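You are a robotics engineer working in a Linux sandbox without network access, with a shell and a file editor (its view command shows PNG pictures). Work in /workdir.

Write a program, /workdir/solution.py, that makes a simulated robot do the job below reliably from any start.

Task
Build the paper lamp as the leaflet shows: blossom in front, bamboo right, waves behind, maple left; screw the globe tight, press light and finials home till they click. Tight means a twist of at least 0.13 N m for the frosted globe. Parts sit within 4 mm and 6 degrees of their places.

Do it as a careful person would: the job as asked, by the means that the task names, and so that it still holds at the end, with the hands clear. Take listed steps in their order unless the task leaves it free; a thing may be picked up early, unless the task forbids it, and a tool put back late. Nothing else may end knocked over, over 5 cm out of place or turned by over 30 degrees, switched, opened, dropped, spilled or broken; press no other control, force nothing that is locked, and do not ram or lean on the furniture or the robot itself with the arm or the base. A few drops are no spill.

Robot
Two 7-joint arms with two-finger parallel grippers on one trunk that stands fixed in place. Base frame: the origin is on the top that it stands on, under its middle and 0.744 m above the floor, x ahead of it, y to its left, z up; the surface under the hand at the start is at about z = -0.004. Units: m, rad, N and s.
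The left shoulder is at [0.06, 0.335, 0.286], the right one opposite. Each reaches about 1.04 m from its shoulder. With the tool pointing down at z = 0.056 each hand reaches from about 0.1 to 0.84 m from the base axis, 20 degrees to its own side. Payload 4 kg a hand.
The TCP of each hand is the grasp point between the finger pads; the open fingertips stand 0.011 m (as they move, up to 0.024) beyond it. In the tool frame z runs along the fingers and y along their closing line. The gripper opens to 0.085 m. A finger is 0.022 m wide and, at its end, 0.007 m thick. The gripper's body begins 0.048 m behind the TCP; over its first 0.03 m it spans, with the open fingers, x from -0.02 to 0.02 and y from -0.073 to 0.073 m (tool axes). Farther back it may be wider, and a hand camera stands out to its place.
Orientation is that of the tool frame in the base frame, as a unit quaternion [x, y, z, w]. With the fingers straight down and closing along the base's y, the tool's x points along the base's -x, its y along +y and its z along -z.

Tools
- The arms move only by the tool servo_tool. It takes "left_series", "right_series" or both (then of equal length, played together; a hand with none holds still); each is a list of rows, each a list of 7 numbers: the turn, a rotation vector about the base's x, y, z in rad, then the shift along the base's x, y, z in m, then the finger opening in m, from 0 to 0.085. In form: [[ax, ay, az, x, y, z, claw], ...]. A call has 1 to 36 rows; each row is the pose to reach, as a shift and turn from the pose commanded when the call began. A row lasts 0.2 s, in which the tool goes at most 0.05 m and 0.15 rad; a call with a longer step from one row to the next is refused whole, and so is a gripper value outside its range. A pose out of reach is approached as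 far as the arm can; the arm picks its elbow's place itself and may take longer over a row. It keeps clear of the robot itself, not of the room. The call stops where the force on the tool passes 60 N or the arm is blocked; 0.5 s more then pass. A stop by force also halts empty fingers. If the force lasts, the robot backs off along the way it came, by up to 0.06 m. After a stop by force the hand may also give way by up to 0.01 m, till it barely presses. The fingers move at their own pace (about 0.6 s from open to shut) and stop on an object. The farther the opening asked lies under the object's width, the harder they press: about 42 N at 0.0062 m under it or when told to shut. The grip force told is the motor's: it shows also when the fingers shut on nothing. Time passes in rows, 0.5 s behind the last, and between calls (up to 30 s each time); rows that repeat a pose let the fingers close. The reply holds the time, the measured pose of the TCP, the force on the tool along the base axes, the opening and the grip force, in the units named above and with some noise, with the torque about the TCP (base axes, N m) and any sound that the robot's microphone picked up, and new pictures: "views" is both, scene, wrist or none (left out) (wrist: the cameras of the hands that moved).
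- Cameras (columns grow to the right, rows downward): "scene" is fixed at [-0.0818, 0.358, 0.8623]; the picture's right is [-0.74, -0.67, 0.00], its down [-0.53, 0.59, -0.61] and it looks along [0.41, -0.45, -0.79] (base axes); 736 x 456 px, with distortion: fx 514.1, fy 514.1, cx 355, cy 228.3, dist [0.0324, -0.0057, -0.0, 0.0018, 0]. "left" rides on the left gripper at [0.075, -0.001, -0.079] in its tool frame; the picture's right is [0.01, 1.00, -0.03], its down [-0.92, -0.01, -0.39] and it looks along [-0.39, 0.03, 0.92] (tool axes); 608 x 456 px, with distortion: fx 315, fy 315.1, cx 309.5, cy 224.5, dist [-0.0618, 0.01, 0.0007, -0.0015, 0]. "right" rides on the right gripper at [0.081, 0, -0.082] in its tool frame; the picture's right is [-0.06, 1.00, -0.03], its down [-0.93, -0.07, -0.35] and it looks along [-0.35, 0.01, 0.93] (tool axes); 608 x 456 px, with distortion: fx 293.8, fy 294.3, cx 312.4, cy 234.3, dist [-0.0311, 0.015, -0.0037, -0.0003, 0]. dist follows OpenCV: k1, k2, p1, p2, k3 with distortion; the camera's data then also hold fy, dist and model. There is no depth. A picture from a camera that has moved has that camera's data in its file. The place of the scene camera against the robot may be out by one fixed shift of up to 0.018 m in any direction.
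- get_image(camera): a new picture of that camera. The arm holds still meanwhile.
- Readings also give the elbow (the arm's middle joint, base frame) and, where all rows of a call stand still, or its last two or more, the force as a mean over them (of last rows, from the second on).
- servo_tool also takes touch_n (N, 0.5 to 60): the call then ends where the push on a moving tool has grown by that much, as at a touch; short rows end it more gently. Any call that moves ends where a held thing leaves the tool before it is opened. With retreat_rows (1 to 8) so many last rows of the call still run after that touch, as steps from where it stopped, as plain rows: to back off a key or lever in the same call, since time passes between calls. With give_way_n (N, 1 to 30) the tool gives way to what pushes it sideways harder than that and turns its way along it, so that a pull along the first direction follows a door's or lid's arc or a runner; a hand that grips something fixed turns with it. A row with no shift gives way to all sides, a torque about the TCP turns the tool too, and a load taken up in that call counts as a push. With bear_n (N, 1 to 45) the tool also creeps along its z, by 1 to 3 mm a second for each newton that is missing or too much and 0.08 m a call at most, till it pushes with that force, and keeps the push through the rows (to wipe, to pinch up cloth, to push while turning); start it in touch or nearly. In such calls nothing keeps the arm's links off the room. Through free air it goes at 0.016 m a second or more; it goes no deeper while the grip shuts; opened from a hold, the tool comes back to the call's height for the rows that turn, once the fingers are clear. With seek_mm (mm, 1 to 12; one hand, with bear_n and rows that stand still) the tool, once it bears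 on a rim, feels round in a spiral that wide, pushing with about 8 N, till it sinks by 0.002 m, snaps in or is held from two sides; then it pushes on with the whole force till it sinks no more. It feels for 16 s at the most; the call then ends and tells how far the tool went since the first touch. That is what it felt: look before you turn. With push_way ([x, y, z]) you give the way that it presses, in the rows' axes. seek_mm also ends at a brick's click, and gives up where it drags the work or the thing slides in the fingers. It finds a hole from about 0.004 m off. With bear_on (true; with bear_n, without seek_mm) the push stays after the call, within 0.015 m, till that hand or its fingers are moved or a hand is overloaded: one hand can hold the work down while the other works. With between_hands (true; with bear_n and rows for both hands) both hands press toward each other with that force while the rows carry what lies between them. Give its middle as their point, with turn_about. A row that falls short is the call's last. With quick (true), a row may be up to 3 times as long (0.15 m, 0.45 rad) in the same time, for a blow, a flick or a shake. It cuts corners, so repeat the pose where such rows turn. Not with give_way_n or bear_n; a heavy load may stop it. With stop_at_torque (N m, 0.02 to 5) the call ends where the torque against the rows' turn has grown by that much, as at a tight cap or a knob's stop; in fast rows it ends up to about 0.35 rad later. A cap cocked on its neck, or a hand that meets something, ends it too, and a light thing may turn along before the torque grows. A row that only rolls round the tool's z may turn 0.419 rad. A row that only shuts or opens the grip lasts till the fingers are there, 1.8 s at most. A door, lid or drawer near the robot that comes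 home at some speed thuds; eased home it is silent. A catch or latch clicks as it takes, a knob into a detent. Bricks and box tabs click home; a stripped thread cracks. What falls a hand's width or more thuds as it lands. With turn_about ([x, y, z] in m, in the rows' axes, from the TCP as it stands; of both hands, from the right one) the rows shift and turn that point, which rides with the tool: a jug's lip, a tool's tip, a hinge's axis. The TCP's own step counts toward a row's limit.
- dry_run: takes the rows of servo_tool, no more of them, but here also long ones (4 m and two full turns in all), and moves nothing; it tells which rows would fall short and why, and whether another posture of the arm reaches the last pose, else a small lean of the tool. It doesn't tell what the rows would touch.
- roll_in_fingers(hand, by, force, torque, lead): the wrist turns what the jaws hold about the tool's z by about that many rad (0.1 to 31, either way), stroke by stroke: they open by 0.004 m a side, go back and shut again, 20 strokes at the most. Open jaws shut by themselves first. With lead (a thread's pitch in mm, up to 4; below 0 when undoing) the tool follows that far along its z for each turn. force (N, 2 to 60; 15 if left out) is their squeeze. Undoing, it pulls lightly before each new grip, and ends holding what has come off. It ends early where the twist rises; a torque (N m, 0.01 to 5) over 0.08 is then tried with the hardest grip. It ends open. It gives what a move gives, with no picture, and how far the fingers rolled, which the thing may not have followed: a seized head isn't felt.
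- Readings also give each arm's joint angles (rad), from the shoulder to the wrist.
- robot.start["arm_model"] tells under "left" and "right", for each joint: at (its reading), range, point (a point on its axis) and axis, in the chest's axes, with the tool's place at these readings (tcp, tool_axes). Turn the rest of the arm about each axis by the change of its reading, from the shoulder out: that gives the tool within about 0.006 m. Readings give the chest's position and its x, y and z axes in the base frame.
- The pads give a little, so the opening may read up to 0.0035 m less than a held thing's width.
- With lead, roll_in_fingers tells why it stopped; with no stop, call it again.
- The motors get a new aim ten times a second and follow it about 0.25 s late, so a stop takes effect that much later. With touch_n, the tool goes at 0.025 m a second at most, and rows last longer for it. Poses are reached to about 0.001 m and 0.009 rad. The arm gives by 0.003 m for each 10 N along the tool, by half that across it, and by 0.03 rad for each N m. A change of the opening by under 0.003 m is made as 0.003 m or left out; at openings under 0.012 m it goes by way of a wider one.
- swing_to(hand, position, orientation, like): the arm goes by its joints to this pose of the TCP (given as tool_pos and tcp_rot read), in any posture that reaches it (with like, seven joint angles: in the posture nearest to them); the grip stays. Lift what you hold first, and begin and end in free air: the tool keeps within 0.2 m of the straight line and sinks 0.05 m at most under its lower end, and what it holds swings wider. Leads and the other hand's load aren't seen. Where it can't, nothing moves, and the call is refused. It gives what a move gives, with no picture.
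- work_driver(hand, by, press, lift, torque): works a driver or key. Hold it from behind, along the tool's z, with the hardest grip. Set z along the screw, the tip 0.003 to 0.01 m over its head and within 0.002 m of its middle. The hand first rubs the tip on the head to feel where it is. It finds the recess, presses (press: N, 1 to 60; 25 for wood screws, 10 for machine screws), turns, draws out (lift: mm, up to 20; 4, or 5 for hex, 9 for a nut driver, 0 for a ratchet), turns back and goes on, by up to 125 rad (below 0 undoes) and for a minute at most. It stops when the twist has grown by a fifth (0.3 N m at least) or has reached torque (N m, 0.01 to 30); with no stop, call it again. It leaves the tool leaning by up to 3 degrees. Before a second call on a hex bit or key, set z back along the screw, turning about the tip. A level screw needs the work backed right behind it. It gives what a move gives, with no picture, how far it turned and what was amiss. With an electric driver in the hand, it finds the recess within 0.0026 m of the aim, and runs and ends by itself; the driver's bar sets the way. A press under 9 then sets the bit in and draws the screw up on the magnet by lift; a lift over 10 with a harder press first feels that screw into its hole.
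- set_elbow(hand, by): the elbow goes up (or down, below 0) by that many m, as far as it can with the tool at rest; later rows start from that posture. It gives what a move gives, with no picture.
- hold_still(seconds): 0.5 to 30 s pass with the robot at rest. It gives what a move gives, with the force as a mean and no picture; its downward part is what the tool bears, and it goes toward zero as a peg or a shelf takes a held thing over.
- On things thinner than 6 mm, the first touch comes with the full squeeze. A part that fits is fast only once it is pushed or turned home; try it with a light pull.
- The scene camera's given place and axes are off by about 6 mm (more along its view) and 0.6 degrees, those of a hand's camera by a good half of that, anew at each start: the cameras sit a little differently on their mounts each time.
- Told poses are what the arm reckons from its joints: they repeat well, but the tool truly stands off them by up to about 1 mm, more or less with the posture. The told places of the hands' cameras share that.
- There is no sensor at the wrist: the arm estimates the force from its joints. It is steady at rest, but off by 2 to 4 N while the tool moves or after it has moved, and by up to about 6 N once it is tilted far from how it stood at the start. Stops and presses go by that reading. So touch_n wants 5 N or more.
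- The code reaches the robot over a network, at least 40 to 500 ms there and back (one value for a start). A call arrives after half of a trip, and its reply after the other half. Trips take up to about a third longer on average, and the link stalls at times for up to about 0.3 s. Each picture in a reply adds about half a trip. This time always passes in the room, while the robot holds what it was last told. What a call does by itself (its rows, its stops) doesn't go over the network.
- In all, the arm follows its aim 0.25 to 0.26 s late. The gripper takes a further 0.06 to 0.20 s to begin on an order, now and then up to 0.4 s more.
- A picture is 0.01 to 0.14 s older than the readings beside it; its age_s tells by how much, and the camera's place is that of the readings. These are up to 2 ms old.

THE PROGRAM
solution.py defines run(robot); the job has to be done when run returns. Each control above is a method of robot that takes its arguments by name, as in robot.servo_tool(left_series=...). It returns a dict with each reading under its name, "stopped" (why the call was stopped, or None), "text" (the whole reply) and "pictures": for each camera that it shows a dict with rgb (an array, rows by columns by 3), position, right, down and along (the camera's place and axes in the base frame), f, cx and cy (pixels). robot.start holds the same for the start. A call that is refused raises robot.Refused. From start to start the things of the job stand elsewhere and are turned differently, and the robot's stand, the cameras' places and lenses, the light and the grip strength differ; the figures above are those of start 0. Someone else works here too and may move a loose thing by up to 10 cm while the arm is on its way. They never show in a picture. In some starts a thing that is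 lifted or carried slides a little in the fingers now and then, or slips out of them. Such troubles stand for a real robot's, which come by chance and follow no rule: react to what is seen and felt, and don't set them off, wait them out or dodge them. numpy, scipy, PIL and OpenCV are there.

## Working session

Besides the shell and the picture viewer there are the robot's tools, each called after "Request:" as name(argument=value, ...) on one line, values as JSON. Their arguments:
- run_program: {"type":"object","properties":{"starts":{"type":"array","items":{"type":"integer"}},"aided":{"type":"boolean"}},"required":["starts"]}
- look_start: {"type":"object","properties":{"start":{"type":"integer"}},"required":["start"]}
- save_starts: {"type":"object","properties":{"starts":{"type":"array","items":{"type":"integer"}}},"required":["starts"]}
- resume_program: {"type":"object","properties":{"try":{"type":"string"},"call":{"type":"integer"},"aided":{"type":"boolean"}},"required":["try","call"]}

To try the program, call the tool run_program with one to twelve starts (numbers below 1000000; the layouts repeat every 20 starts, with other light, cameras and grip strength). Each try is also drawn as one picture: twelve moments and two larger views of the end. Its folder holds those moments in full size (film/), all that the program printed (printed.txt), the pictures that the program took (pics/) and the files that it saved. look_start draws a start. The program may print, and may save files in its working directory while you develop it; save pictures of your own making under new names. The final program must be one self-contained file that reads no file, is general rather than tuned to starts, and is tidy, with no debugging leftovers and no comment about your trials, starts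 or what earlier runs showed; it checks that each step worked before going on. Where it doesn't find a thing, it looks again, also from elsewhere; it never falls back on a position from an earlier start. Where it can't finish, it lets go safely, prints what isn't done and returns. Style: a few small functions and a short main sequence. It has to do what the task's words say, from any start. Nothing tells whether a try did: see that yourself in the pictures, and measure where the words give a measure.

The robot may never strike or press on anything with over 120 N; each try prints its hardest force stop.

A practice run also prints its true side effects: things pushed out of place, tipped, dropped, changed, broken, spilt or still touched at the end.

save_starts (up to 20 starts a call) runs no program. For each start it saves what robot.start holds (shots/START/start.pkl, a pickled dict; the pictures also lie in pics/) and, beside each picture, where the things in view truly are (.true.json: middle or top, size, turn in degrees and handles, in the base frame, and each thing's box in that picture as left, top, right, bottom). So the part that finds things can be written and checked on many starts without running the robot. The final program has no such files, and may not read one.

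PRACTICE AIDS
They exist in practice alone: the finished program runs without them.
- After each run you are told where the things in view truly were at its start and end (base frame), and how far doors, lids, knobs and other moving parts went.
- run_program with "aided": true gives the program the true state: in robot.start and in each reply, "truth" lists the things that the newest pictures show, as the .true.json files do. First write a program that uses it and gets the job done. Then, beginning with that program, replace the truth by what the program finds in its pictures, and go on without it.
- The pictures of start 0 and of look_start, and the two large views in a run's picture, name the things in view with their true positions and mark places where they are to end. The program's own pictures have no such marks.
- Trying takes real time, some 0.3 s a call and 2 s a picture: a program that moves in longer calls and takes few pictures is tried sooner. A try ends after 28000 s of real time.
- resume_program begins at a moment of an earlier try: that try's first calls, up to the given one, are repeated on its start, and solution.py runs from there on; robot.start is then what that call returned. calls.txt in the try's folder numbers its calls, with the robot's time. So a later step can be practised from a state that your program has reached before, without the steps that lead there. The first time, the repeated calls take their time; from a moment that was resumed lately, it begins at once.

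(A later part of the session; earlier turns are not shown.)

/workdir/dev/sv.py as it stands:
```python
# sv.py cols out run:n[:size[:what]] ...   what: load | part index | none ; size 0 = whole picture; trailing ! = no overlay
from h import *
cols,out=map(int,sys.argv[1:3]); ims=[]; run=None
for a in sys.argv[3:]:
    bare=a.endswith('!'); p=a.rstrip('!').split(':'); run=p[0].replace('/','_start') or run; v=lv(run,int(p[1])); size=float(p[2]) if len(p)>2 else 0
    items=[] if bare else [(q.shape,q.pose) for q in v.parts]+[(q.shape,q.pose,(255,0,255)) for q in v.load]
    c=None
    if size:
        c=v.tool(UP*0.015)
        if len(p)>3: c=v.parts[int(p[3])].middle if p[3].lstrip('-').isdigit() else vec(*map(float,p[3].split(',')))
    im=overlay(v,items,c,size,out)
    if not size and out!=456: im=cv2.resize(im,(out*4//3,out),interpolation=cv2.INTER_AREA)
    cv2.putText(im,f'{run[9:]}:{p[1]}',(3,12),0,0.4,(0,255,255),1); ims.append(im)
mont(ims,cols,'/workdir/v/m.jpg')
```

Request:
run_program(starts=[302,319,316,317,318,306,401,404,405,409,422,407], aided=true)

```text
start 302: the program ran to its end; ended at 1544 s after 742 calls; force stops 0; side effects: none; picture: runs/025_start302/film.png
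truly, at the start (base frame, m): lamp base middle [0.259, -0.101, 0.009], turned -83.0 degrees; grooved post middle [0.408, 0.069, 0.083], turned 88.0 degrees; grooved post middle [0.407, 0.017, 0.083], turned 88.0 degrees; grooved post middle [0.337, 0.071, 0.083], turned 88.0 degrees; grooved post middle [0.335, 0.019, 0.083], turned 88.0 degrees; lacquered slat middle [0.277, -0.381, 0.016], turned 96.0 degrees; blossom panel middle [0.379, -0.376, 0.049], turned -82.0 degrees; lacquered slat middle [0.228, -0.268, 0.016], turned 97.0 degrees; bamboo panel middle [0.363, -0.259, 0.049], turned -82.0 degrees; lacquered slat middle [0.313, -0.385, 0.016], turned 98.0 degrees; wave panel middle [0.46, -0.365, 0.049], turned -82.0 degrees; lacquered slat middle [0.269, -0.273, 0.016], turned 116.0 degrees; maple panel middle [0.442, -0.249, 0.049], turned 98.0 degrees; top frame middle [0.374, 0.165, 0.023], turned -90.0 degrees; battery light middle [0.263, 0.062, 0.018], turned 105.0 degrees; frosted globe middle [0.258, 0.171, 0.017], turned -130.0 degrees
truly, at the end (base frame, m): lamp base middle [0.259, -0.1, 0.009], turned -83.0 degrees; grooved post middle [0.218, -0.153, 0.087], turned 8.0 degrees; grooved post middle [0.205, -0.059, 0.087], turned -173.0 degrees; grooved post middle [0.312, -0.141, 0.087], turned -172.0 degrees; grooved post middle [0.3, -0.047, 0.087], turned -173.0 degrees; lacquered slat middle [0.306, -0.094, 0.039], turned -83.0 degrees; blossom panel middle [0.211, -0.106, 0.102], turned -83.0 degrees; lacquered slat middle [0.212, -0.106, 0.039], turned 97.0 degrees; bamboo panel middle [0.264, -0.147, 0.102], turned -172.0 degrees; lacquered slat middle [0.253, -0.053, 0.039], turned 7.0 degrees; wave panel middle [0.306, -0.094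, 0.102], turned -83.0 degrees; lacquered slat middle [0.265, -0.147, 0.039], turned 7.0 degrees; maple panel middle [0.253, -0.053, 0.102], turned 7.0 degrees; top frame middle [0.258, -0.1, 0.173], turned -82.0 degrees; battery light middle [0.259, -0.1, 0.032], turned -122.0 degrees; frosted globe middle [0.259, -0.1, 0.074], turned -110.0 degrees

start 319: the program ran to its end; ended at 2025 s after 852 calls; force stops 0; side effects: none; picture: runs/025_start319/film.png
truly, at the start (base frame, m): lamp base middle [0.29, -0.029, 0.007], turned -80.0 degrees; grooved post middle [0.432, 0.203, 0.08], turned 105.0 degrees; grooved post middle [0.445, 0.153, 0.08], turned 105.0 degrees; grooved post middle [0.337, 0.187, 0.08], turned 106.0 degrees; grooved post middle [0.377, 0.135, 0.08], turned 105.0 degrees; lacquered slat middle [0.308, -0.333, 0.014], turned 97.0 degrees; blossom panel middle [0.425, -0.318, 0.047], turned -83.0 degrees; lacquered slat middle [0.274, -0.21, 0.014], turned 90.0 degrees; bamboo panel middle [0.503, -0.308, 0.047], turned 97.0 degrees; lacquered slat middle [0.34, -0.318, 0.014], turned 107.0 degrees; wave panel middle [0.489, -0.192, 0.047], turned -83.0 degrees; lacquered slat middle [0.344, -0.211, 0.014], turned 97.0 degrees; maple panel middle [0.409, -0.202, 0.047], turned -83.0 degrees; top frame middle [0.373, 0.285, 0.021], turned 105.0 degrees; battery light middle [0.27, 0.23, 0.016], turned 158.0 degrees; frosted globe middle [0.281, 0.154, 0.015], turned 166.0 degrees
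truly, at the end (base frame, m): lamp base middle [0.289, -0.028, 0.007], turned -80.0 degrees; grooved post middle [0.25, -0.082, 0.084], turned 10.0 degrees; grooved post middle [0.234, 0.011, 0.084], turned 10.0 degrees; grooved post middle [0.344, -0.066, 0.084], turned -170.0 degrees; grooved post middle [0.327, 0.027, 0.084], turned -80.0 degrees; blossom panel middle [0.242, -0.035, 0.099], turned -80.0 degrees; lacquered slat middle [0.242, -0.036, 0.037], turned 100.0 degrees; bamboo panel middle [0.297, -0.074, 0.099], turned 10.0 degrees; lacquered slat middle [0.297, -0.074, 0.037], turned 10.0 degrees; wave panel middle [0.335, -0.019, 0.099], turned -80.0 degrees; lacquered slat middle [0.28, 0.019, 0.037], turned 10.0 degrees; maple panel middle [0.281, 0.019, 0.099], turned 10.0 degrees; top frame middle [0.289, -0.027, 0.17], turned 100.0 degrees; brass finial middle [0.086, 0.275, 0.004], turned -122.0 degrees; brass finial middle [0.25, -0.083, 0.166], turned 71.0 degrees; brass finial middle [0.327, 0.028, 0.166], turned -32.0 degrees
Stopped: the finial was not found. Not done: finial (3)

start 316: the program ran to its end; ended at 1309 s after 655 calls; force stops 0; side effects: none; picture: runs/025_start316/film.png
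truly, at the start (base frame, m): lamp base middle [0.28, -0.068, 0.013], turned -83.0 degrees; grooved post middle [0.472, 0.144, 0.094], turned 96.0 degrees; grooved post middle [0.478, 0.087, 0.094], turned 96.0 degrees; grooved post middle [0.393, 0.136, 0.094], turned 96.0 degrees; grooved post middle [0.399, 0.078, 0.094], turned 96.0 degrees; lacquered slat middle [0.31, -0.382, 0.02], turned 98.0 degrees; blossom panel middle [0.424, -0.234, 0.057], turned 98.0 degrees; lacquered slat middle [0.274, -0.255, 0.02], turned 96.0 degrees; bamboo panel middle [0.498, -0.22, 0.057], turned 95.0 degrees; lacquered slat middle [0.367, -0.374, 0.02], turned 98.0 degrees; wave panel middle [0.53, -0.352, 0.057], turned -82.0 degrees; lacquered slat middle [0.331, -0.264, 0.02], turned 88.0 degrees; maple panel middle [0.442, -0.364, 0.057], turned 98.0 degrees; top frame middle [0.415, 0.243, 0.027], turned -79.0 degrees; frosted globe middle [0.321, 0.207, 0.031], turned -1.0 degrees; brass finial middle [0.216, 0.277, 0.015], turned -96.0 degrees
truly, at the end (base frame, m): lamp base middle [0.28, -0.068, 0.013], turned -83.0 degrees; grooved post middle [0.234, -0.127, 0.098], turned 7.0 degrees; grooved post middle [0.221, -0.022, 0.098], turned -173.0 degrees; grooved post middle [0.339, -0.114, 0.098], turned 6.0 degrees; grooved post middle [0.326, -0.009, 0.098], turned 7.0 degrees; lacquered slat middle [0.286, -0.12, 0.045], turned 7.0 degrees; blossom panel middle [0.228, -0.074, 0.116], turned 97.0 degrees; lacquered slat middle [0.333, -0.062, 0.045], turned 97.0 degrees; bamboo panel middle [0.286, -0.12, 0.116], turned 6.0 degrees; lacquered slat middle [0.274, -0.015, 0.045], turned 7.0 degrees; wave panel middle [0.333, -0.062, 0.116], turned -83.0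 degrees; lacquered slat middle [0.227, -0.074, 0.045], turned -83.0 degrees; maple panel middle [0.274, -0.015, 0.116], turned 7.0 degrees; top frame middle [0.28, -0.068, 0.195], turned 96.0 degrees; battery light middle [0.28, -0.068, 0.038], turned -99.0 degrees; frosted globe middle [0.28, -0.068, 0.084], turned 160.0 degrees

start 317: the program ran to its end; ended at 1448 s after 726 calls; force stops 0; side effects: none; picture: runs/025_start317/film.png
truly, at the start (base frame, m): lamp base middle [0.296, -0.082, 0.011], turned 16.0 degrees; grooved post middle [0.459, 0.14, 0.085], turned -76.0 degrees; grooved post middle [0.471, 0.088, 0.085], turned 103.0 degrees; grooved post middle [0.389, 0.124, 0.085], turned 103.0 degrees; grooved post middle [0.401, 0.072, 0.085], turned 103.0 degrees; lacquered slat middle [0.405, -0.414, 0.017], turned -64.0 degrees; blossom panel middle [0.513, -0.361, 0.051], turned -64.0 degrees; lacquered slat middle [0.353, -0.306, 0.017], turned 116.0 degrees; bamboo panel middle [0.461, -0.254, 0.051], turned -64.0 degrees; lacquered slat middle [0.453, -0.391, 0.017], turned -64.0 degrees; wave panel middle [0.586, -0.326, 0.051], turned 116.0 degrees; lacquered slat middle [0.415, -0.286, 0.017], turned 116.0 degrees; maple panel middle [0.535, -0.218, 0.051], turned -64.0 degrees; top frame middle [0.401, 0.219, 0.024], turned -167.0 degrees; battery light middle [0.237, 0.174, 0.019], turned -87.0 degrees; frosted globe middle [0.295, 0.118, 0.018], turned -87.0 degrees
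truly, at the end (base frame, m): lamp base middle [0.295, -0.083, 0.011], turned 16.0 degrees; grooved post middle [0.263, -0.142, 0.089], turned 16.0 degrees; grooved post middle [0.235, -0.05, 0.089], turned -74.0 degrees; grooved post middle [0.355, -0.115, 0.089], turned -163.0 degrees; grooved post middle [0.328, -0.023, 0.089], turned -73.0 degrees; lacquered slat middle [0.309, -0.129, 0.04], turned 16.0 degrees; blossom panel middle [0.249, -0.096, 0.104], turned -74.0 degrees; lacquered slat middle [0.249, -0.096, 0.04], turned 106.0 degrees; bamboo panel middle [0.309, -0.129, 0.104], turned -164.0 degrees; lacquered slat middle [0.341, -0.069, 0.04], turned 106.0 degrees; wave panel middle [0.341, -0.069, 0.104], turned -74.0 degrees; maple panel middle [0.282, -0.036, 0.104], turned -164.0 degrees; top frame middle [0.295, -0.083, 0.176], turned -74.0 degrees; frosted globe middle [0.295, -0.083, 0.075], turned -62.0 degrees; brass finial middle [0.263, -0.142, 0.173], turned -96.0 degrees; brass finial middle [0.355, -0.115, 0.173], turned 134.0 degrees

start 318: the program ran to its end; ended at 1212 s after 622 calls; force stops 0; side effects: none; picture: runs/025_start318/film.png
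truly, at the start (base frame, m): lamp base middle [0.333, -0.076, 0.014], turned -79.0 degrees; grooved post middle [0.472, 0.127, 0.091], turned 100.0 degrees; grooved post middle [0.481, 0.072, 0.091], turned 100.0 degrees; grooved post middle [0.397, 0.113, 0.091], turned 100.0 degrees; grooved post middle [0.407, 0.059, 0.091], turned 100.0 degrees; lacquered slat middle [0.345, -0.404, 0.021], turned 104.0 degrees; blossom panel middle [0.482, -0.372, 0.056], turned 100.0 degrees; lacquered slat middle [0.338, -0.27, 0.021], turned 100.0 degrees; bamboo panel middle [0.461, -0.249, 0.056], turned 100.0 degrees; lacquered slat middle [0.395, -0.371, 0.021], turned 98.0 degrees; wave panel middle [0.568, -0.358, 0.056], turned -80.0 degrees; lacquered slat middle [0.408, -0.256, 0.021], turned 107.0 degrees; maple panel middle [0.547, -0.234, 0.056], turned -80.0 degrees; top frame middle [0.413, 0.211, 0.028], turned 107.0 degrees; battery light middle [0.232, 0.215, 0.023], turned -95.0 degrees; frosted globe middle [0.307, 0.161, 0.021], turned 174.0 degrees
truly, at the end (base frame, m): lamp base middle [0.333, -0.076, 0.014], turned -79.0 degrees; grooved post middle [0.293, -0.136, 0.095], turned 11.0 degrees; grooved post middle [0.273, -0.036, 0.095], turned 100.0 degrees; grooved post middle [0.392, -0.117, 0.095], turned -169.0 degrees; grooved post middle [0.373, -0.017, 0.095], turned 11.0 degrees; lacquered slat middle [0.342, -0.126, 0.045], turned -169.0 degrees; blossom panel middle [0.283, -0.086, 0.112], turned 101.0 degrees; lacquered slat middle [0.283, -0.086, 0.045], turned 101.0 degrees; bamboo panel middle [0.342, -0.126, 0.112], turned 11.0 degrees; wave panel middle [0.382, -0.067, 0.112], turned -79.0 degrees; lacquered slat middle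 [0.323, -0.027, 0.045], turned 11.0 degrees; maple panel middle [0.323, -0.027, 0.112], turned -169.0 degrees; top frame middle [0.332, -0.076, 0.187], turned 101.0 degrees; battery light middle [0.333, -0.076, 0.037], turned -80.0 degrees; frosted globe middle [0.333, -0.076, 0.082], turned 144.0 degrees; brass finial middle [0.392, -0.117, 0.184], turned 43.0 degrees

start 306: the program ran to its end; ended at 1806 s after 881 calls; force stops 0; side effects: none; picture: runs/025_start306/film.png
truly, at the start (base frame, m): lamp base middle [0.286, 0.011, 0.01], turned -94.0 degrees; grooved post middle [0.493, 0.187, 0.087], turned 87.0 degrees; grooved post middle [0.49, 0.133, 0.087], turned 87.0 degrees; grooved post middle [0.418, 0.191, 0.087], turned 87.0 degrees; grooved post middle [0.416, 0.136, 0.087], turned 87.0 degrees; lacquered slat middle [0.251, -0.298, 0.017], turned 97.0 degrees; blossom panel middle [0.387, -0.277, 0.051], turned -86.0 degrees; lacquered slat middle [0.255, -0.162, 0.017], turned 94.0 degrees; bamboo panel middle [0.379, -0.154, 0.051], turned -86.0 degrees; lacquered slat middle [0.318, -0.281, 0.017], turned -86.0 degrees; wave panel middle [0.47, -0.271, 0.051], turned 94.0 degrees; lacquered slat middle [0.31, -0.159, 0.017], turned 94.0 degrees; maple panel middle [0.463, -0.149, 0.051], turned -86.0 degrees; top frame middle [0.458, 0.28, 0.024], turned -92.0 degrees; battery light middle [0.338, 0.325, 0.019], turned 58.0 degrees; frosted globe middle [0.33, 0.242, 0.018], turned -21.0 degrees
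truly, at the end (base frame, m): lamp base middle [0.285, 0.013, 0.01], turned -95.0 degrees; grooved post middle [0.231, -0.032, 0.091], turned 175.0 degrees; grooved post middle [0.24, 0.067, 0.091], turned -5.0 degrees; grooved post middle [0.33, -0.04, 0.091], turned -5.0 degrees; grooved post middle [0.338, 0.059, 0.091], turned 175.0 degrees; blossom panel middle [0.236, 0.017, 0.107], turned 85.0 degrees; lacquered slat middle [0.235, 0.017, 0.041], turned 85.0 degrees; bamboo panel middle [0.281, -0.036, 0.107], turned 175.0 degrees; wave panel middle [0.335, 0.009, 0.107], turned 85.0 degrees; lacquered slat middle [0.289, 0.063, 0.041], turned -5.0 degrees; maple panel middle [0.289, 0.063, 0.107], turned -5.0 degrees; top frame middle [0.285, 0.013, 0.181], turned -95.0 degrees; brass finial middle [0.338, 0.059, 0.177], turned 84.0 degrees; brass finial middle [0.239, 0.067, 0.177], turned 142.0 degrees; brass finial middle [0.231, -0.032, 0.177], turned 125.0 degrees; brass finial middle [0.33, -0.04, 0.177], turned -128.0 degrees

start 401: the program ran to its end; ended at 1445 s after 685 calls; force stops 0; side effects: none; picture: runs/025_start401/film.png
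truly, at the start (base frame, m): lamp base middle [0.283, 0.028, 0.007], turned -93.0 degrees; grooved post middle [0.425, 0.226, 0.08], turned 97.0 degrees; grooved post middle [0.431, 0.174, 0.08], turned 97.0 degrees; grooved post middle [0.354, 0.217, 0.08], turned 97.0 degrees; grooved post middle [0.361, 0.165, 0.08], turned 97.0 degrees; lacquered slat middle [0.343, -0.287, 0.014], turned 112.0 degrees; blossom panel middle [0.453, -0.243, 0.047], turned -68.0 degrees; lacquered slat middle [0.299, -0.178, 0.014], turned 112.0 degrees; bamboo panel middle [0.41, -0.134, 0.047], turned -68.0 degrees; lacquered slat middle [0.406, -0.263, 0.014], turned 108.0 degrees; wave panel middle [0.528, -0.213, 0.047], turned -68.0 degrees; lacquered slat middle [0.348, -0.158, 0.014], turned 112.0 degrees; maple panel middle [0.484, -0.104, 0.047], turned -68.0 degrees; top frame middle [0.376, 0.315, 0.021], turned 96.0 degrees; battery light middle [0.269, 0.342, 0.026], turned -47.0 degrees; frosted globe middle [0.273, 0.2, 0.015], turned -69.0 degrees
truly, at the end (base frame, m): lamp base middle [0.283, 0.029, 0.007], turned -93.0 degrees; grooved post middle [0.233, -0.015, 0.084], turned -3.0 degrees; grooved post middle [0.239, 0.079, 0.084], turned 87.0 degrees; grooved post middle [0.328, -0.021, 0.084], turned -3.0 degrees; grooved post middle [0.334, 0.073, 0.084], turned 177.0 degrees; lacquered slat middle [0.281, -0.018, 0.037], turned 177.0 degrees; blossom panel middle [0.236, 0.032, 0.1], turned -94.0 degrees; lacquered slat middle [0.236, 0.032, 0.037], turned 87.0 degrees; bamboo panel middle [0.281, -0.018, 0.1], turned 177.0 degrees; lacquered slat middle [0.331, 0.026, 0.037], turned -94.0 degrees; wave panel middle [0.331, 0.026, 0.1], turned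 -93.0 degrees; lacquered slat middle [0.286, 0.076, 0.037], turned 176.0 degrees; maple panel middle [0.287, 0.076, 0.1], turned 177.0 degrees; top frame middle [0.283, 0.029, 0.17], turned -93.0 degrees; frosted globe middle [0.283, 0.029, 0.071], turned -157.0 degrees; brass finial middle [0.239, 0.079, 0.167], turned -69.0 degrees

start 404: the program ran to its end; ended at 1560 s after 642 calls; force stops 0; side effects: none; picture: runs/025_start404/film.png
truly, at the start (base frame, m): lamp base middle [0.227, -0.058, 0.012], turned 4.0 degrees; grooved post middle [0.411, 0.139, 0.092], turned 95.0 degrees; grooved post middle [0.415, 0.082, 0.092], turned 95.0 degrees; grooved post middle [0.333, 0.132, 0.092], turned 95.0 degrees; grooved post middle [0.338, 0.075, 0.092], turned 95.0 degrees; lacquered slat middle [0.208, -0.35, 0.019], turned 94.0 degrees; blossom panel middle [0.337, -0.34, 0.055], turned -86.0 degrees; lacquered slat middle [0.198, -0.222, 0.019], turned 94.0 degrees; bamboo panel middle [0.329, -0.212, 0.055], turned 94.0 degrees; lacquered slat middle [0.243, -0.338, 0.019], turned 93.0 degrees; wave panel middle [0.425, -0.333, 0.055], turned -86.0 degrees; lacquered slat middle [0.255, -0.217, 0.019], turned 94.0 degrees; maple panel middle [0.416, -0.205, 0.055], turned -86.0 degrees; top frame middle [0.361, 0.239, 0.026], turned 95.0 degrees; battery light middle [0.261, 0.246, 0.032], turned -72.0 degrees; frosted globe middle [0.257, 0.098, 0.02], turned -134.0 degrees
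truly, at the end (base frame, m): lamp base middle [0.226, -0.058, 0.012], turned 4.0 degrees; grooved post middle [0.178, -0.113, 0.096], turned 4.0 degrees; grooved post middle [0.171, -0.01, 0.096], turned 4.0 degrees; grooved post middle [0.282, -0.107, 0.096], turned 4.0 degrees; grooved post middle [0.275, -0.003, 0.096], turned 4.0 degrees; lacquered slat middle [0.223, -0.006, 0.044], turned 3.0 degrees; blossom panel middle [0.174, -0.061, 0.113], turned -86.0 degrees; lacquered slat middle [0.278, -0.055, 0.044], turned 94.0 degrees; bamboo panel middle [0.23, -0.11, 0.113], turned 4.0 degrees; lacquered slat middle [0.175, -0.061, 0.044], turned -86.0 degrees; wave panel middle [0.278, -0.055, 0.113], turned 94.0 degrees; lacquered slat middle [0.23, -0.11, 0.044], turned 4.0 degrees; maple panel middle [0.223, -0.006, 0.113], turned -176.0 degrees; top frame middle [0.226, -0.058, 0.19], turned 94.0 degrees; battery light middle [0.226, -0.058, 0.036], turned -39.0 degrees; frosted globe middle [0.226, -0.058, 0.081], turned 121.0 degrees

start 405: the program ran to its end; ended at 1215 s after 614 calls; force stops 0; side effects: none; picture: runs/025_start405/film.png
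truly, at the start (base frame, m): lamp base middle [0.344, -0.097, 0.01], turned -88.0 degrees; grooved post middle [0.44, 0.127, 0.087], turned 100.0 degrees; grooved post middle [0.421, 0.071, 0.087], turned 85.0 degrees; grooved post middle [0.367, 0.114, 0.087], turned 100.0 degrees; grooved post middle [0.376, 0.06, 0.087], turned -169.0 degrees; lacquered slat middle [0.335, -0.405, 0.017], turned 105.0 degrees; blossom panel middle [0.455, -0.372, 0.052], turned -75.0 degrees; lacquered slat middle [0.302, -0.286, 0.017], turned 105.0 degrees; bamboo panel middle [0.535, -0.35, 0.052], turned 105.0 degrees; lacquered slat middle [0.369, -0.397, 0.017], turned 98.0 degrees; wave panel middle [0.421, -0.253, 0.052], turned 105.0 degrees; lacquered slat middle [0.333, -0.271, 0.017], turned 100.0 degrees; maple panel middle [0.503, -0.231, 0.052], turned 105.0 degrees; top frame middle [0.385, 0.218, 0.024], turned -170.0 degrees; battery light middle [0.279, 0.218, 0.03], turned -43.0 degrees; frosted globe middle [0.319, 0.077, 0.018], turned 44.0 degrees
truly, at the end (base frame, m): lamp base middle [0.344, -0.097, 0.01], turned -88.0 degrees; grooved post middle [0.296, -0.148, 0.091], turned 2.0 degrees; grooved post middle [0.293, -0.049, 0.091], turned -88.0 degrees; grooved post middle [0.395, -0.145, 0.091], turned -178.0 degrees; grooved post middle [0.392, -0.046, 0.091], turned -178.0 degrees; lacquered slat middle [0.345, -0.146, 0.041], turned 2.0 degrees; blossom panel middle [0.294, -0.098, 0.108], turned -88.0 degrees; lacquered slat middle [0.343, -0.047, 0.041], turned 2.0 degrees; bamboo panel middle [0.346, -0.147, 0.108], turned 2.0 degrees; lacquered slat middle [0.294, -0.098, 0.041], turned 91.0 degrees; wave panel middle [0.394, -0.095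, 0.108], turned 92.0 degrees; lacquered slat middle [0.394, -0.096, 0.041], turned 92.0 degrees; maple panel middle [0.343, -0.047, 0.108], turned 2.0 degrees; top frame middle [0.343, -0.098, 0.182], turned -88.0 degrees; frosted globe middle [0.344, -0.097, 0.078], turned -121.0 degrees; brass finial middle [0.293, -0.049, 0.178], turned -26.0 degrees

start 409: the program ran to its end; ended at 1003 s after 425 calls; force stops 1, the hardest at 60 N; side effects: none; picture: runs/025_start409/film.png
truly, at the start (base frame, m): lamp base middle [0.256, -0.104, 0.005], turned -89.0 degrees; grooved post middle [0.447, 0.053, 0.077], turned 78.0 degrees; grooved post middle [0.437, 0.003, 0.077], turned 78.0 degrees; grooved post middle [0.378, 0.068, 0.077], turned 78.0 degrees; grooved post middle [0.368, 0.017, 0.077], turned 78.0 degrees; lacquered slat middle [0.177, -0.39, 0.011], turned 83.0 degrees; blossom panel middle [0.28, -0.406, 0.044], turned -98.0 degrees; lacquered slat middle [0.18, -0.274, 0.011], turned 82.0 degrees; bamboo panel middle [0.297, -0.29, 0.044], turned -98.0 degrees; lacquered slat middle [0.226, -0.402, 0.011], turned 83.0 degrees; wave panel middle [0.358, -0.417, 0.044], turned 82.0 degrees; lacquered slat middle [0.232, -0.281, 0.011], turned 82.0 degrees; maple panel middle [0.375, -0.301, 0.044], turned 82.0 degrees; top frame middle [0.423, 0.148, 0.018], turned 74.0 degrees; battery light middle [0.334, 0.171, 0.023], turned -126.0 degrees; frosted globe middle [0.289, 0.151, 0.012], turned 113.0 degrees
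truly, at the end (base frame, m): lamp base middle [0.254, -0.106, 0.005], turned -89.0 degrees; grooved post middle [0.208, -0.153, 0.081], turned -179.0 degrees; grooved post middle [0.207, -0.059, 0.081], turned 91.0 degrees; grooved post middle [0.302, -0.152, 0.081], turned 1.0 degrees; grooved post middle [0.301, -0.058, 0.081], turned 91.0 degrees; lacquered slat middle [0.208, -0.107, 0.034], turned 91.0 degrees; blossom panel middle [0.28, -0.406, 0.044], turned -98.0 degrees; lacquered slat middle [0.18, -0.274, 0.011], turned 82.0 degrees; bamboo panel middle [0.296, -0.29, 0.044], turned -98.0 degrees; lacquered slat middle [0.255, -0.153, 0.034], turned 1.0 degrees; wave panel middle [0.358, -0.417, 0.044], turned 82.0 degrees; lacquered slat middle [0.302, -0.106, 0.034], turned 91.0 degrees; maple panel middle [0.374, -0.301, 0.044], turned 82.0 degrees; battery light middle [0.254, -0.106, 0.027], turned -46.0 degrees; frosted globe middle [0.254, -0.105, 0.068], turned -70.0 degrees; brass finial middle [0.3, 0.05, 0.006], turned 81.0 degrees
Stopped: no hand can get at the slat. Not done: slat (maple), panel (blossom), panel (bamboo), panel (waves), panel (maple), frame (0), finial (0), finial (1), finial (2), finial (3)

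start 422: the program ran to its end; ended at 1552 s after 703 calls; force stops 0; side effects: none; picture: runs/025_start422/film.png
truly, at the start (base frame, m): lamp base middle [0.259, -0.101, 0.009], turned -83.0 degrees; grooved post middle [0.408, 0.069, 0.083], turned 88.0 degrees; grooved post middle [0.407, 0.017, 0.083], turned 88.0 degrees; grooved post middle [0.337, 0.071, 0.083], turned 88.0 degrees; grooved post middle [0.335, 0.019, 0.083], turned 88.0 degrees; lacquered slat middle [0.277, -0.381, 0.016], turned 96.0 degrees; blossom panel middle [0.379, -0.376, 0.049], turned -82.0 degrees; lacquered slat middle [0.228, -0.268, 0.016], turned 97.0 degrees; bamboo panel middle [0.363, -0.259, 0.049], turned -82.0 degrees; lacquered slat middle [0.313, -0.385, 0.016], turned 98.0 degrees; wave panel middle [0.46, -0.365, 0.049], turned -82.0 degrees; lacquered slat middle [0.269, -0.273, 0.016], turned 116.0 degrees; maple panel middle [0.442, -0.249, 0.049], turned 98.0 degrees; top frame middle [0.374, 0.165, 0.023], turned -90.0 degrees; battery light middle [0.263, 0.062, 0.018], turned 106.0 degrees; frosted globe middle [0.258, 0.171, 0.017], turned -130.0 degrees
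truly, at the end (base frame, m): lamp base middle [0.258, -0.102, 0.009], turned -83.0 degrees; grooved post middle [0.217, -0.155, 0.087], turned 7.0 degrees; grooved post middle [0.205, -0.061, 0.087], turned -173.0 degrees; grooved post middle [0.311, -0.144, 0.087], turned -173.0 degrees; grooved post middle [0.3, -0.049, 0.087], turned -173.0 degrees; blossom panel middle [0.211, -0.108, 0.102], turned -82.0 degrees; lacquered slat middle [0.211, -0.108, 0.039], turned 97.0 degrees; bamboo panel middle [0.265, -0.15, 0.102], turned -173.0 degrees; lacquered slat middle [0.253, -0.055, 0.039], turned -173.0 degrees; wave panel middle [0.306, -0.097, 0.102], turned 97.0 degrees; maple panel middle [0.252, -0.055, 0.102], turned 7.0 degrees; top frame middle [0.259, -0.102, 0.173], turned -83.0 degrees; battery light middle [0.258, -0.102, 0.032], turned -48.0 degrees; frosted globe middle [0.259, -0.102, 0.073], turned 43.0 degrees; brass finial middle [0.143, 0.207, 0.004], turned -48.0 degrees; brass finial middle [0.217, -0.155, 0.17], turned 34.0 degrees
Stopped: no hand can get at the finial. Not done: finial (3)

start 407: the program ran to its end; ended at 1294 s after 580 calls; force stops 0; side effects: none; picture: runs/025_start407/film.png
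truly, at the start (base frame, m): lamp base middle [0.237, -0.143, 0.009], turned -76.0 degrees; grooved post middle [0.374, 0.107, 0.081], turned 108.0 degrees; grooved post middle [0.392, 0.058, 0.081], turned 110.0 degrees; grooved post middle [0.308, 0.083, 0.081], turned 110.0 degrees; grooved post middle [0.326, 0.035, 0.081], turned 110.0 degrees; lacquered slat middle [0.341, -0.39, 0.016], turned 115.0 degrees; blossom panel middle [0.441, -0.359, 0.048], turned -66.0 degrees; lacquered slat middle [0.298, -0.276, 0.016], turned 127.0 degrees; bamboo panel middle [0.393, -0.254, 0.048], turned -66.0 degrees; lacquered slat middle [0.381, -0.386, 0.016], turned -66.0 degrees; wave panel middle [0.513, -0.326, 0.048], turned -66.0 degrees; lacquered slat middle [0.336, -0.262, 0.016], turned 116.0 degrees; maple panel middle [0.466, -0.221, 0.048], turned -66.0 degrees; top frame middle [0.308, 0.182, 0.022], turned 110.0 degrees; battery light middle [0.197, 0.176, 0.018], turned 14.0 degrees; frosted globe middle [0.233, 0.131, 0.025], turned 162.0 degrees
truly, at the end (base frame, m): lamp base middle [0.237, -0.143, 0.009], turned -76.0 degrees; grooved post middle [0.271, -0.087, 0.085], turned -168.0 degrees; grooved post middle [0.18, -0.109, 0.085], turned 104.0 degrees; grooved post middle [0.293, -0.178, 0.085], turned -166.0 degrees; grooved post middle [0.202, -0.2, 0.085], turned -76.0 degrees; lacquered slat middle [0.191, -0.154, 0.038], turned -77.0 degrees; blossom panel middle [0.441, -0.358, 0.048], turned -65.0 degrees; lacquered slat middle [0.248, -0.188, 0.038], turned -167.0 degrees; bamboo panel middle [0.394, -0.252, 0.048], turned -65.0 degrees; lacquered slat middle [0.396, -0.062, -0.003], turned -17.0 degrees; wave panel middle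 [0.513, -0.325, 0.048], turned -65.0 degrees; lacquered slat middle [0.282, -0.132, 0.038], turned 104.0 degrees; maple panel middle [0.465, -0.22, 0.048], turned -65.0 degrees; top frame middle [0.308, 0.182, 0.022], turned 110.0 degrees; battery light middle [0.237, -0.143, 0.031], turned 110.0 degrees; frosted globe middle [0.237, -0.143, 0.072], turned 25.0 degrees
Stopped: the slat was not found. Not done: slat (maple), panel (blossom), panel (bamboo), panel (waves), panel (maple), frame (0), finial (0), finial (1), finial (2), finial (3)
```

```bash
cd /workdir/dev; ./ov 025 500
```

```text
302:  #23 REFUSED; #72 !slat was not where it had been;
306:  #40 ~globe did not go in; #107 !panel slipped out of fingers; #143 !frame was not where it had been;#176 rival 0.111 0.111;#177 rival 0.101 0.101;#179 rival 0.112 0.112; #181 !finial lies differently; #184 !fingers missed finial; #199 !finial slipped out of fingers;
316:  #19 !light was not where it had been; #30 REFUSED;#154 rival 0.118 0.118;#155 rival 0.105 0.105;#157 rival 0.107 0.107;
317:  #34 REFUSED; #98 !slat slipped out of fingers;
318: 
319:  #24 REFUSED; #169 !fingers missed finial; #176 !fingers missed finial; #187 !fingers missed finial; #195 !finial was not found; #210 !fingers missed finial; #218 !finial was not found;
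401:  #30 REFUSED; #34 !globe was not where it had been;
404:  #93 ~slat caught on a post;#153 rival 0.106 0.106;
405:  #19 !fingers met something beside light;
407:  #85 !slat slipped out of fingers; #109 !slat was not found; #121 !slat was not found; #133 !slat was not found; #145 !slat was not found; #157 !slat was not found; #169 !slat was not found;
409:  #63 REFUSED; #95 !left hand NOGO; #98 !fingers met something beside slat; #102 !no hand can get at slat;
422:  #23 REFUSED; #72 !slat was not where it had been; #143 !frame was not where it had been; #181 !finial lies differently; #181 !no hand can get at finial;
```

```bash
cd /workdir/dev && ./lg 025/409 | awk '/STEP .*slat., .maple/{c++} c>=1' | grep -v "stops so far: 1, the hardest at 60 N$\|STEP" | cut -c1-160 | head -12; echo; ./lg 025/409 'PLAN slat'; echo;  ./lg 025/407 | awk '/STEP .*slat., .maple/{c++} c>=1' | grep -v "STEP\|swing" | cut -c1-160 | head -10; echo; ./lg 025/422 | awk '/STEP .*finial., 3/{c++} c>=1' | grep -v "STEP\|swing" | cut -c1-160 | head -16
```

```text
903 #93 PLAN slat [.181 -.274 .011] 130.225 left [.3 .0 -1.0] 3.000 -> [.408 -.116 -.003]
907 #93 swing [1.0 -.1 .1 1.7 .0 1.6 -2.5] [-.8 .0 .0 1.5 .0 1.7 2.5]
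925 #93 swing [.8 -.2 1.4 1.5 .2 1.7 2.2] [1.4 .4 .0 1.5 -.1 1.0 -2.7]
944 #95 refit slat .756 [-2.0 .1 -.2] .758 [-2.0 .1 -.3] True err[-.590 .492 -.417]
947 #95    > l [.187 -.240 .088] F [-2.7 -1.4 1.3] stops so far: 1, the hardest at 60 N|STOP the force on the tool passed its limit at 60 N (the readings are fr
947 #95 MISHAP the left hand did not get where it should
947 #95 PLAN slat [.181 -.274 .011] 140.225 left [.3 .0 -1.0] 3.000 -> [.408 -.116 -.003]
952 #97 refit slat .744 [-1.9 -.4 -.1] .746 [-1.9 -.5 -.3] True err[-.425 -.064 -.405]
955 #98 refit slat .653 [-2.2 -.5 -.2] .656 [-2.2 -.6 -.5] True err[-.696 -.112 -.500]
958 #98    > l [.186 -.240 .077] F [-1.4 -.1 .9] stops so far: 1, the hardest at 60 N|TOUCH
958 #98 MISHAP the fingers met something beside the slat
962 #98 swing [1.3 .5 .1 1.0 -.1 1.4 -2.7] [-.8 .0 .0 1.5 -.0 1.7 2.5]

636 #60 PLAN slat [.177 -.390 .011] 23.923 right [.6 .0 -.8] .000 -> [.408 -.116 -.003]
697 #64 PLAN slat [.407 -.117 .005] 2.012 right [.0 .0 -1.0] .000 -> [.208 -.105 .089]
739 #71 PLAN slat [.226 -.402 .011] 30.507 right [.6 .0 -.8] 3.000 -> [.408 -.116 -.003]
784 #75 PLAN slat [.408 -.115 .007] 1.993 right [.0 .0 -1.0] .000 -> [.255 -.151 .089]
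826 #82 PLAN slat [.232 -.281 .011] 44.111 right [-.4 .0 -.9] 3.000 -> [.408 -.116 -.003]
864 #86 PLAN slat [.409 -.116 .005] 2.018 right [.0 .0 -1.0] .000 -> [.302 -.103 .089]
903 #93 PLAN slat [.181 -.274 .011] 130.225 left [.3 .0 -1.0] 3.000 -> [.408 -.116 -.003]
947 #95 PLAN slat [.181 -.274 .011] 140.225 left [.3 .0 -1.0] 3.000 -> [.408 -.116 -.003]

903 #109 MISHAP the slat was not found
971 #121 notice slat [.389 -.082 .017] True .146 err[-7.1 -20.0 19.9] tilt90
971 #121 MISHAP the slat was not found
1045 #133 notice slat [.390 -.081 .017] True .149 err[-6.2 -19.5 19.9] tilt90
1045 #133 MISHAP the slat was not found
1118 #145 notice slat [.390 -.081 .017] True .136 err[-6.2 -19.0 19.9] tilt90
1118 #145 MISHAP the slat was not found
1201 #157 notice slat [.390 -.082 .017] True .140 err[-6.5 -20.2 19.9] tilt90
1201 #157 MISHAP the slat was not found
1275 #169 notice slat [.390 -.082 .017] True .139 err[-6.1 -20.1 19.9] tilt90

1502 #179 PLAN finial [.140 .205 .006] 108.777 right [1.0 .0 -.3] 2.520 -> [.444 -.046 .011]
1516 #181 refit finial .322 [1.2 .9 5.9] .425 [2.2 3.1 -3.7] False -
1516 #181 MISHAP the finial lies differently
1516 #181 MISHAP no hand can get at the finial
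1516 #181 MISHAP no hand can get at the finial
1516 #181 MISHAP no hand can get at the finial
1516 #181 MISHAP no hand can get at the finial
1516 #181 MISHAP no hand can get at the finial
```

```bash
cd /workdir/dev; ./lg 025/319 | awk '/STEP .*finial., 3/{c++} c>=1' | grep -v "STEP\|swing" | cut -c1-150 | head -12; echo; ./lg 025/302 | awk '/STEP .*finial., 3/{c++} c>=1' | grep "PLAN\|refit\|load\|sink" | cut -c1-130; echo; ./lg 025/306 '#(18[0-9]|19[0-9]|20[0-9]) ' | grep "PLAN\|refit\|MISH\|notice" | cut -c1-130 | head -20; python3 sv.py 5 200 025/319:169:0.09 :176:0.09 025/422:181:0.06:-1 025/306:181:0.06:-1 :184:0.09
```

```text
1541 #166 PLAN finial [.086 .274 .005] 23.182 right [.6 .0 -.8] 2.520 -> [.138 .142 .000]
1554 #168 refit finial .538 [-.8 .4 -.8] .531 [-1.0 .5 -1.2] True -
1557 #169 refit finial .429 [-.424 .482 -.551] .413 [-.504 .455 -.559] True -
1565 #169 MISHAP the fingers missed the finial
1598 #173 notice finial [.084 .275 .001] True .496 -
1598 #173 PLAN finial [.084 .275 .001] 88.581 right [.6 .0 -.8] 2.520 -> [.138 .142 .000]
1633 #175 refit finial .546 [.8 .8 1.6] .540 [1.2 .5 2.1] True -
1636 #176 refit finial .451 [1.4 .4 3.0] .473 [1.6 .1 3.3] True -
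1644 #176 MISHAP the fingers missed the finial
1708 #184 notice finial [.088 .274 .006] True .284 -
1708 #184 PLAN finial [.088 .274 .006] 42.932 right [.6 .0 -.8] 2.520 -> [.138 .142 .000]
1726 #186 refit finial .473 [-.8 -.3 -1.1] .491 [-1.0 -.1 -1.6] True -

1389 #168 PLAN finial [.154 .213 .004] 143.870 right [-.5 .0 .9] 2.520 -> [.464 -.138 .011]
1420 #170 refit finial .511 [.262 .357 -.146] .492 [.254 .321 -.105] False -
1423 #171 refit finial .486 [.164 .366 -.502] .509 [.2 .4 -.9] False -
1437 #172   load finial [-.6 .0 .9] -
1445 #172 PLAN finial [.460 -.128 .015] 18.478 right [.7 .0 -.7] 2.520 -> [.140 .106 .002]
1465 #174 refit finial .518 [3.1 .3 -7.4] .538 [3.0 .4 -7.4] False -
1468 #175 refit finial .545 [3.3 -.8 -10.2] .569 [3.4 -1.3 -12.1] False -
1488 #176   load finial [2.8 .0 4.9] -
1497 #176 PLAN finial [.140 .106 .001] 4.657 right [.0 .0 -1.0] 2.520 -> [.205 -.059 .162]
1501 #178 refit finial .341 [-.096 .210 .277] .347 [-1.4 .4 -4.7] True -
1505 #179 refit finial .329 [.0 .4 1.7] .320 [.8 .3 3.7] True -
1519 #181   load finial [.5 .0 -2.0] -
1523 #181   sink 0 [.000 .000] [.7 .0 -6.9]

1458 #181 refit finial .204 [1.9 .3 -6.5] .320 [-1.2 .1 .1] True -
1458 #181 MISHAP the finial lies differently
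1458 #181 PLAN finial [.460 .165 .013] 22.850 left [-.4 .0 -.9] 2.520 -> [.446 .006 .002]
1469 #183 refit finial .371 [.9 .3 6.5] .359 [1.0 .3 7.1] True -
1473 #184 refit finial .368 [.9 .6 5.7] .341 [1.1 .6 -1.3] True -
1482 #184 MISHAP the fingers missed the finial
1564 #196 notice finial [.464 .164 .012] True .237 -
1564 #196 PLAN finial [.464 .164 .012] 67.869 right [.7 .0 -.7] 2.520 -> [.216 .172 .002]
1589 #198 refit finial .287 [1.7 -1.3 -.4] .234 [.451 -.329 .300] False err[127.4 103.8 -165.0]
1593 #199 refit finial .247 [1.2 -1.1 .2] .272 [.5 -1.1 .7] True err[126.8 104.1 -164.4]
1608 #199 MISHAP the finial slipped out of the fingers
1628 #204 notice finial [.284 .135 .011] False .554 err[-54.5 75.9 -166.2]
1628 #204 PLAN finial [.284 .135 .011] 122.256 left [-.7 .0 .7] 2.520 -> [.486 .052 .012]
1641 #206 refit finial .495 [.3 .1 .7] .514 [-2.8 1.6 3.6] True -
1644 #207 refit finial .380 [-.2 -.7 -.7] .419 [-2.4 1.4 5.0] True err[-54.6 75.2 -166.9]
1669 #208 PLAN finial [.482 .043 -.001] 72.664 left [-1.0 .0 -.0] 2.520 -> [.450 .016 .012]
```

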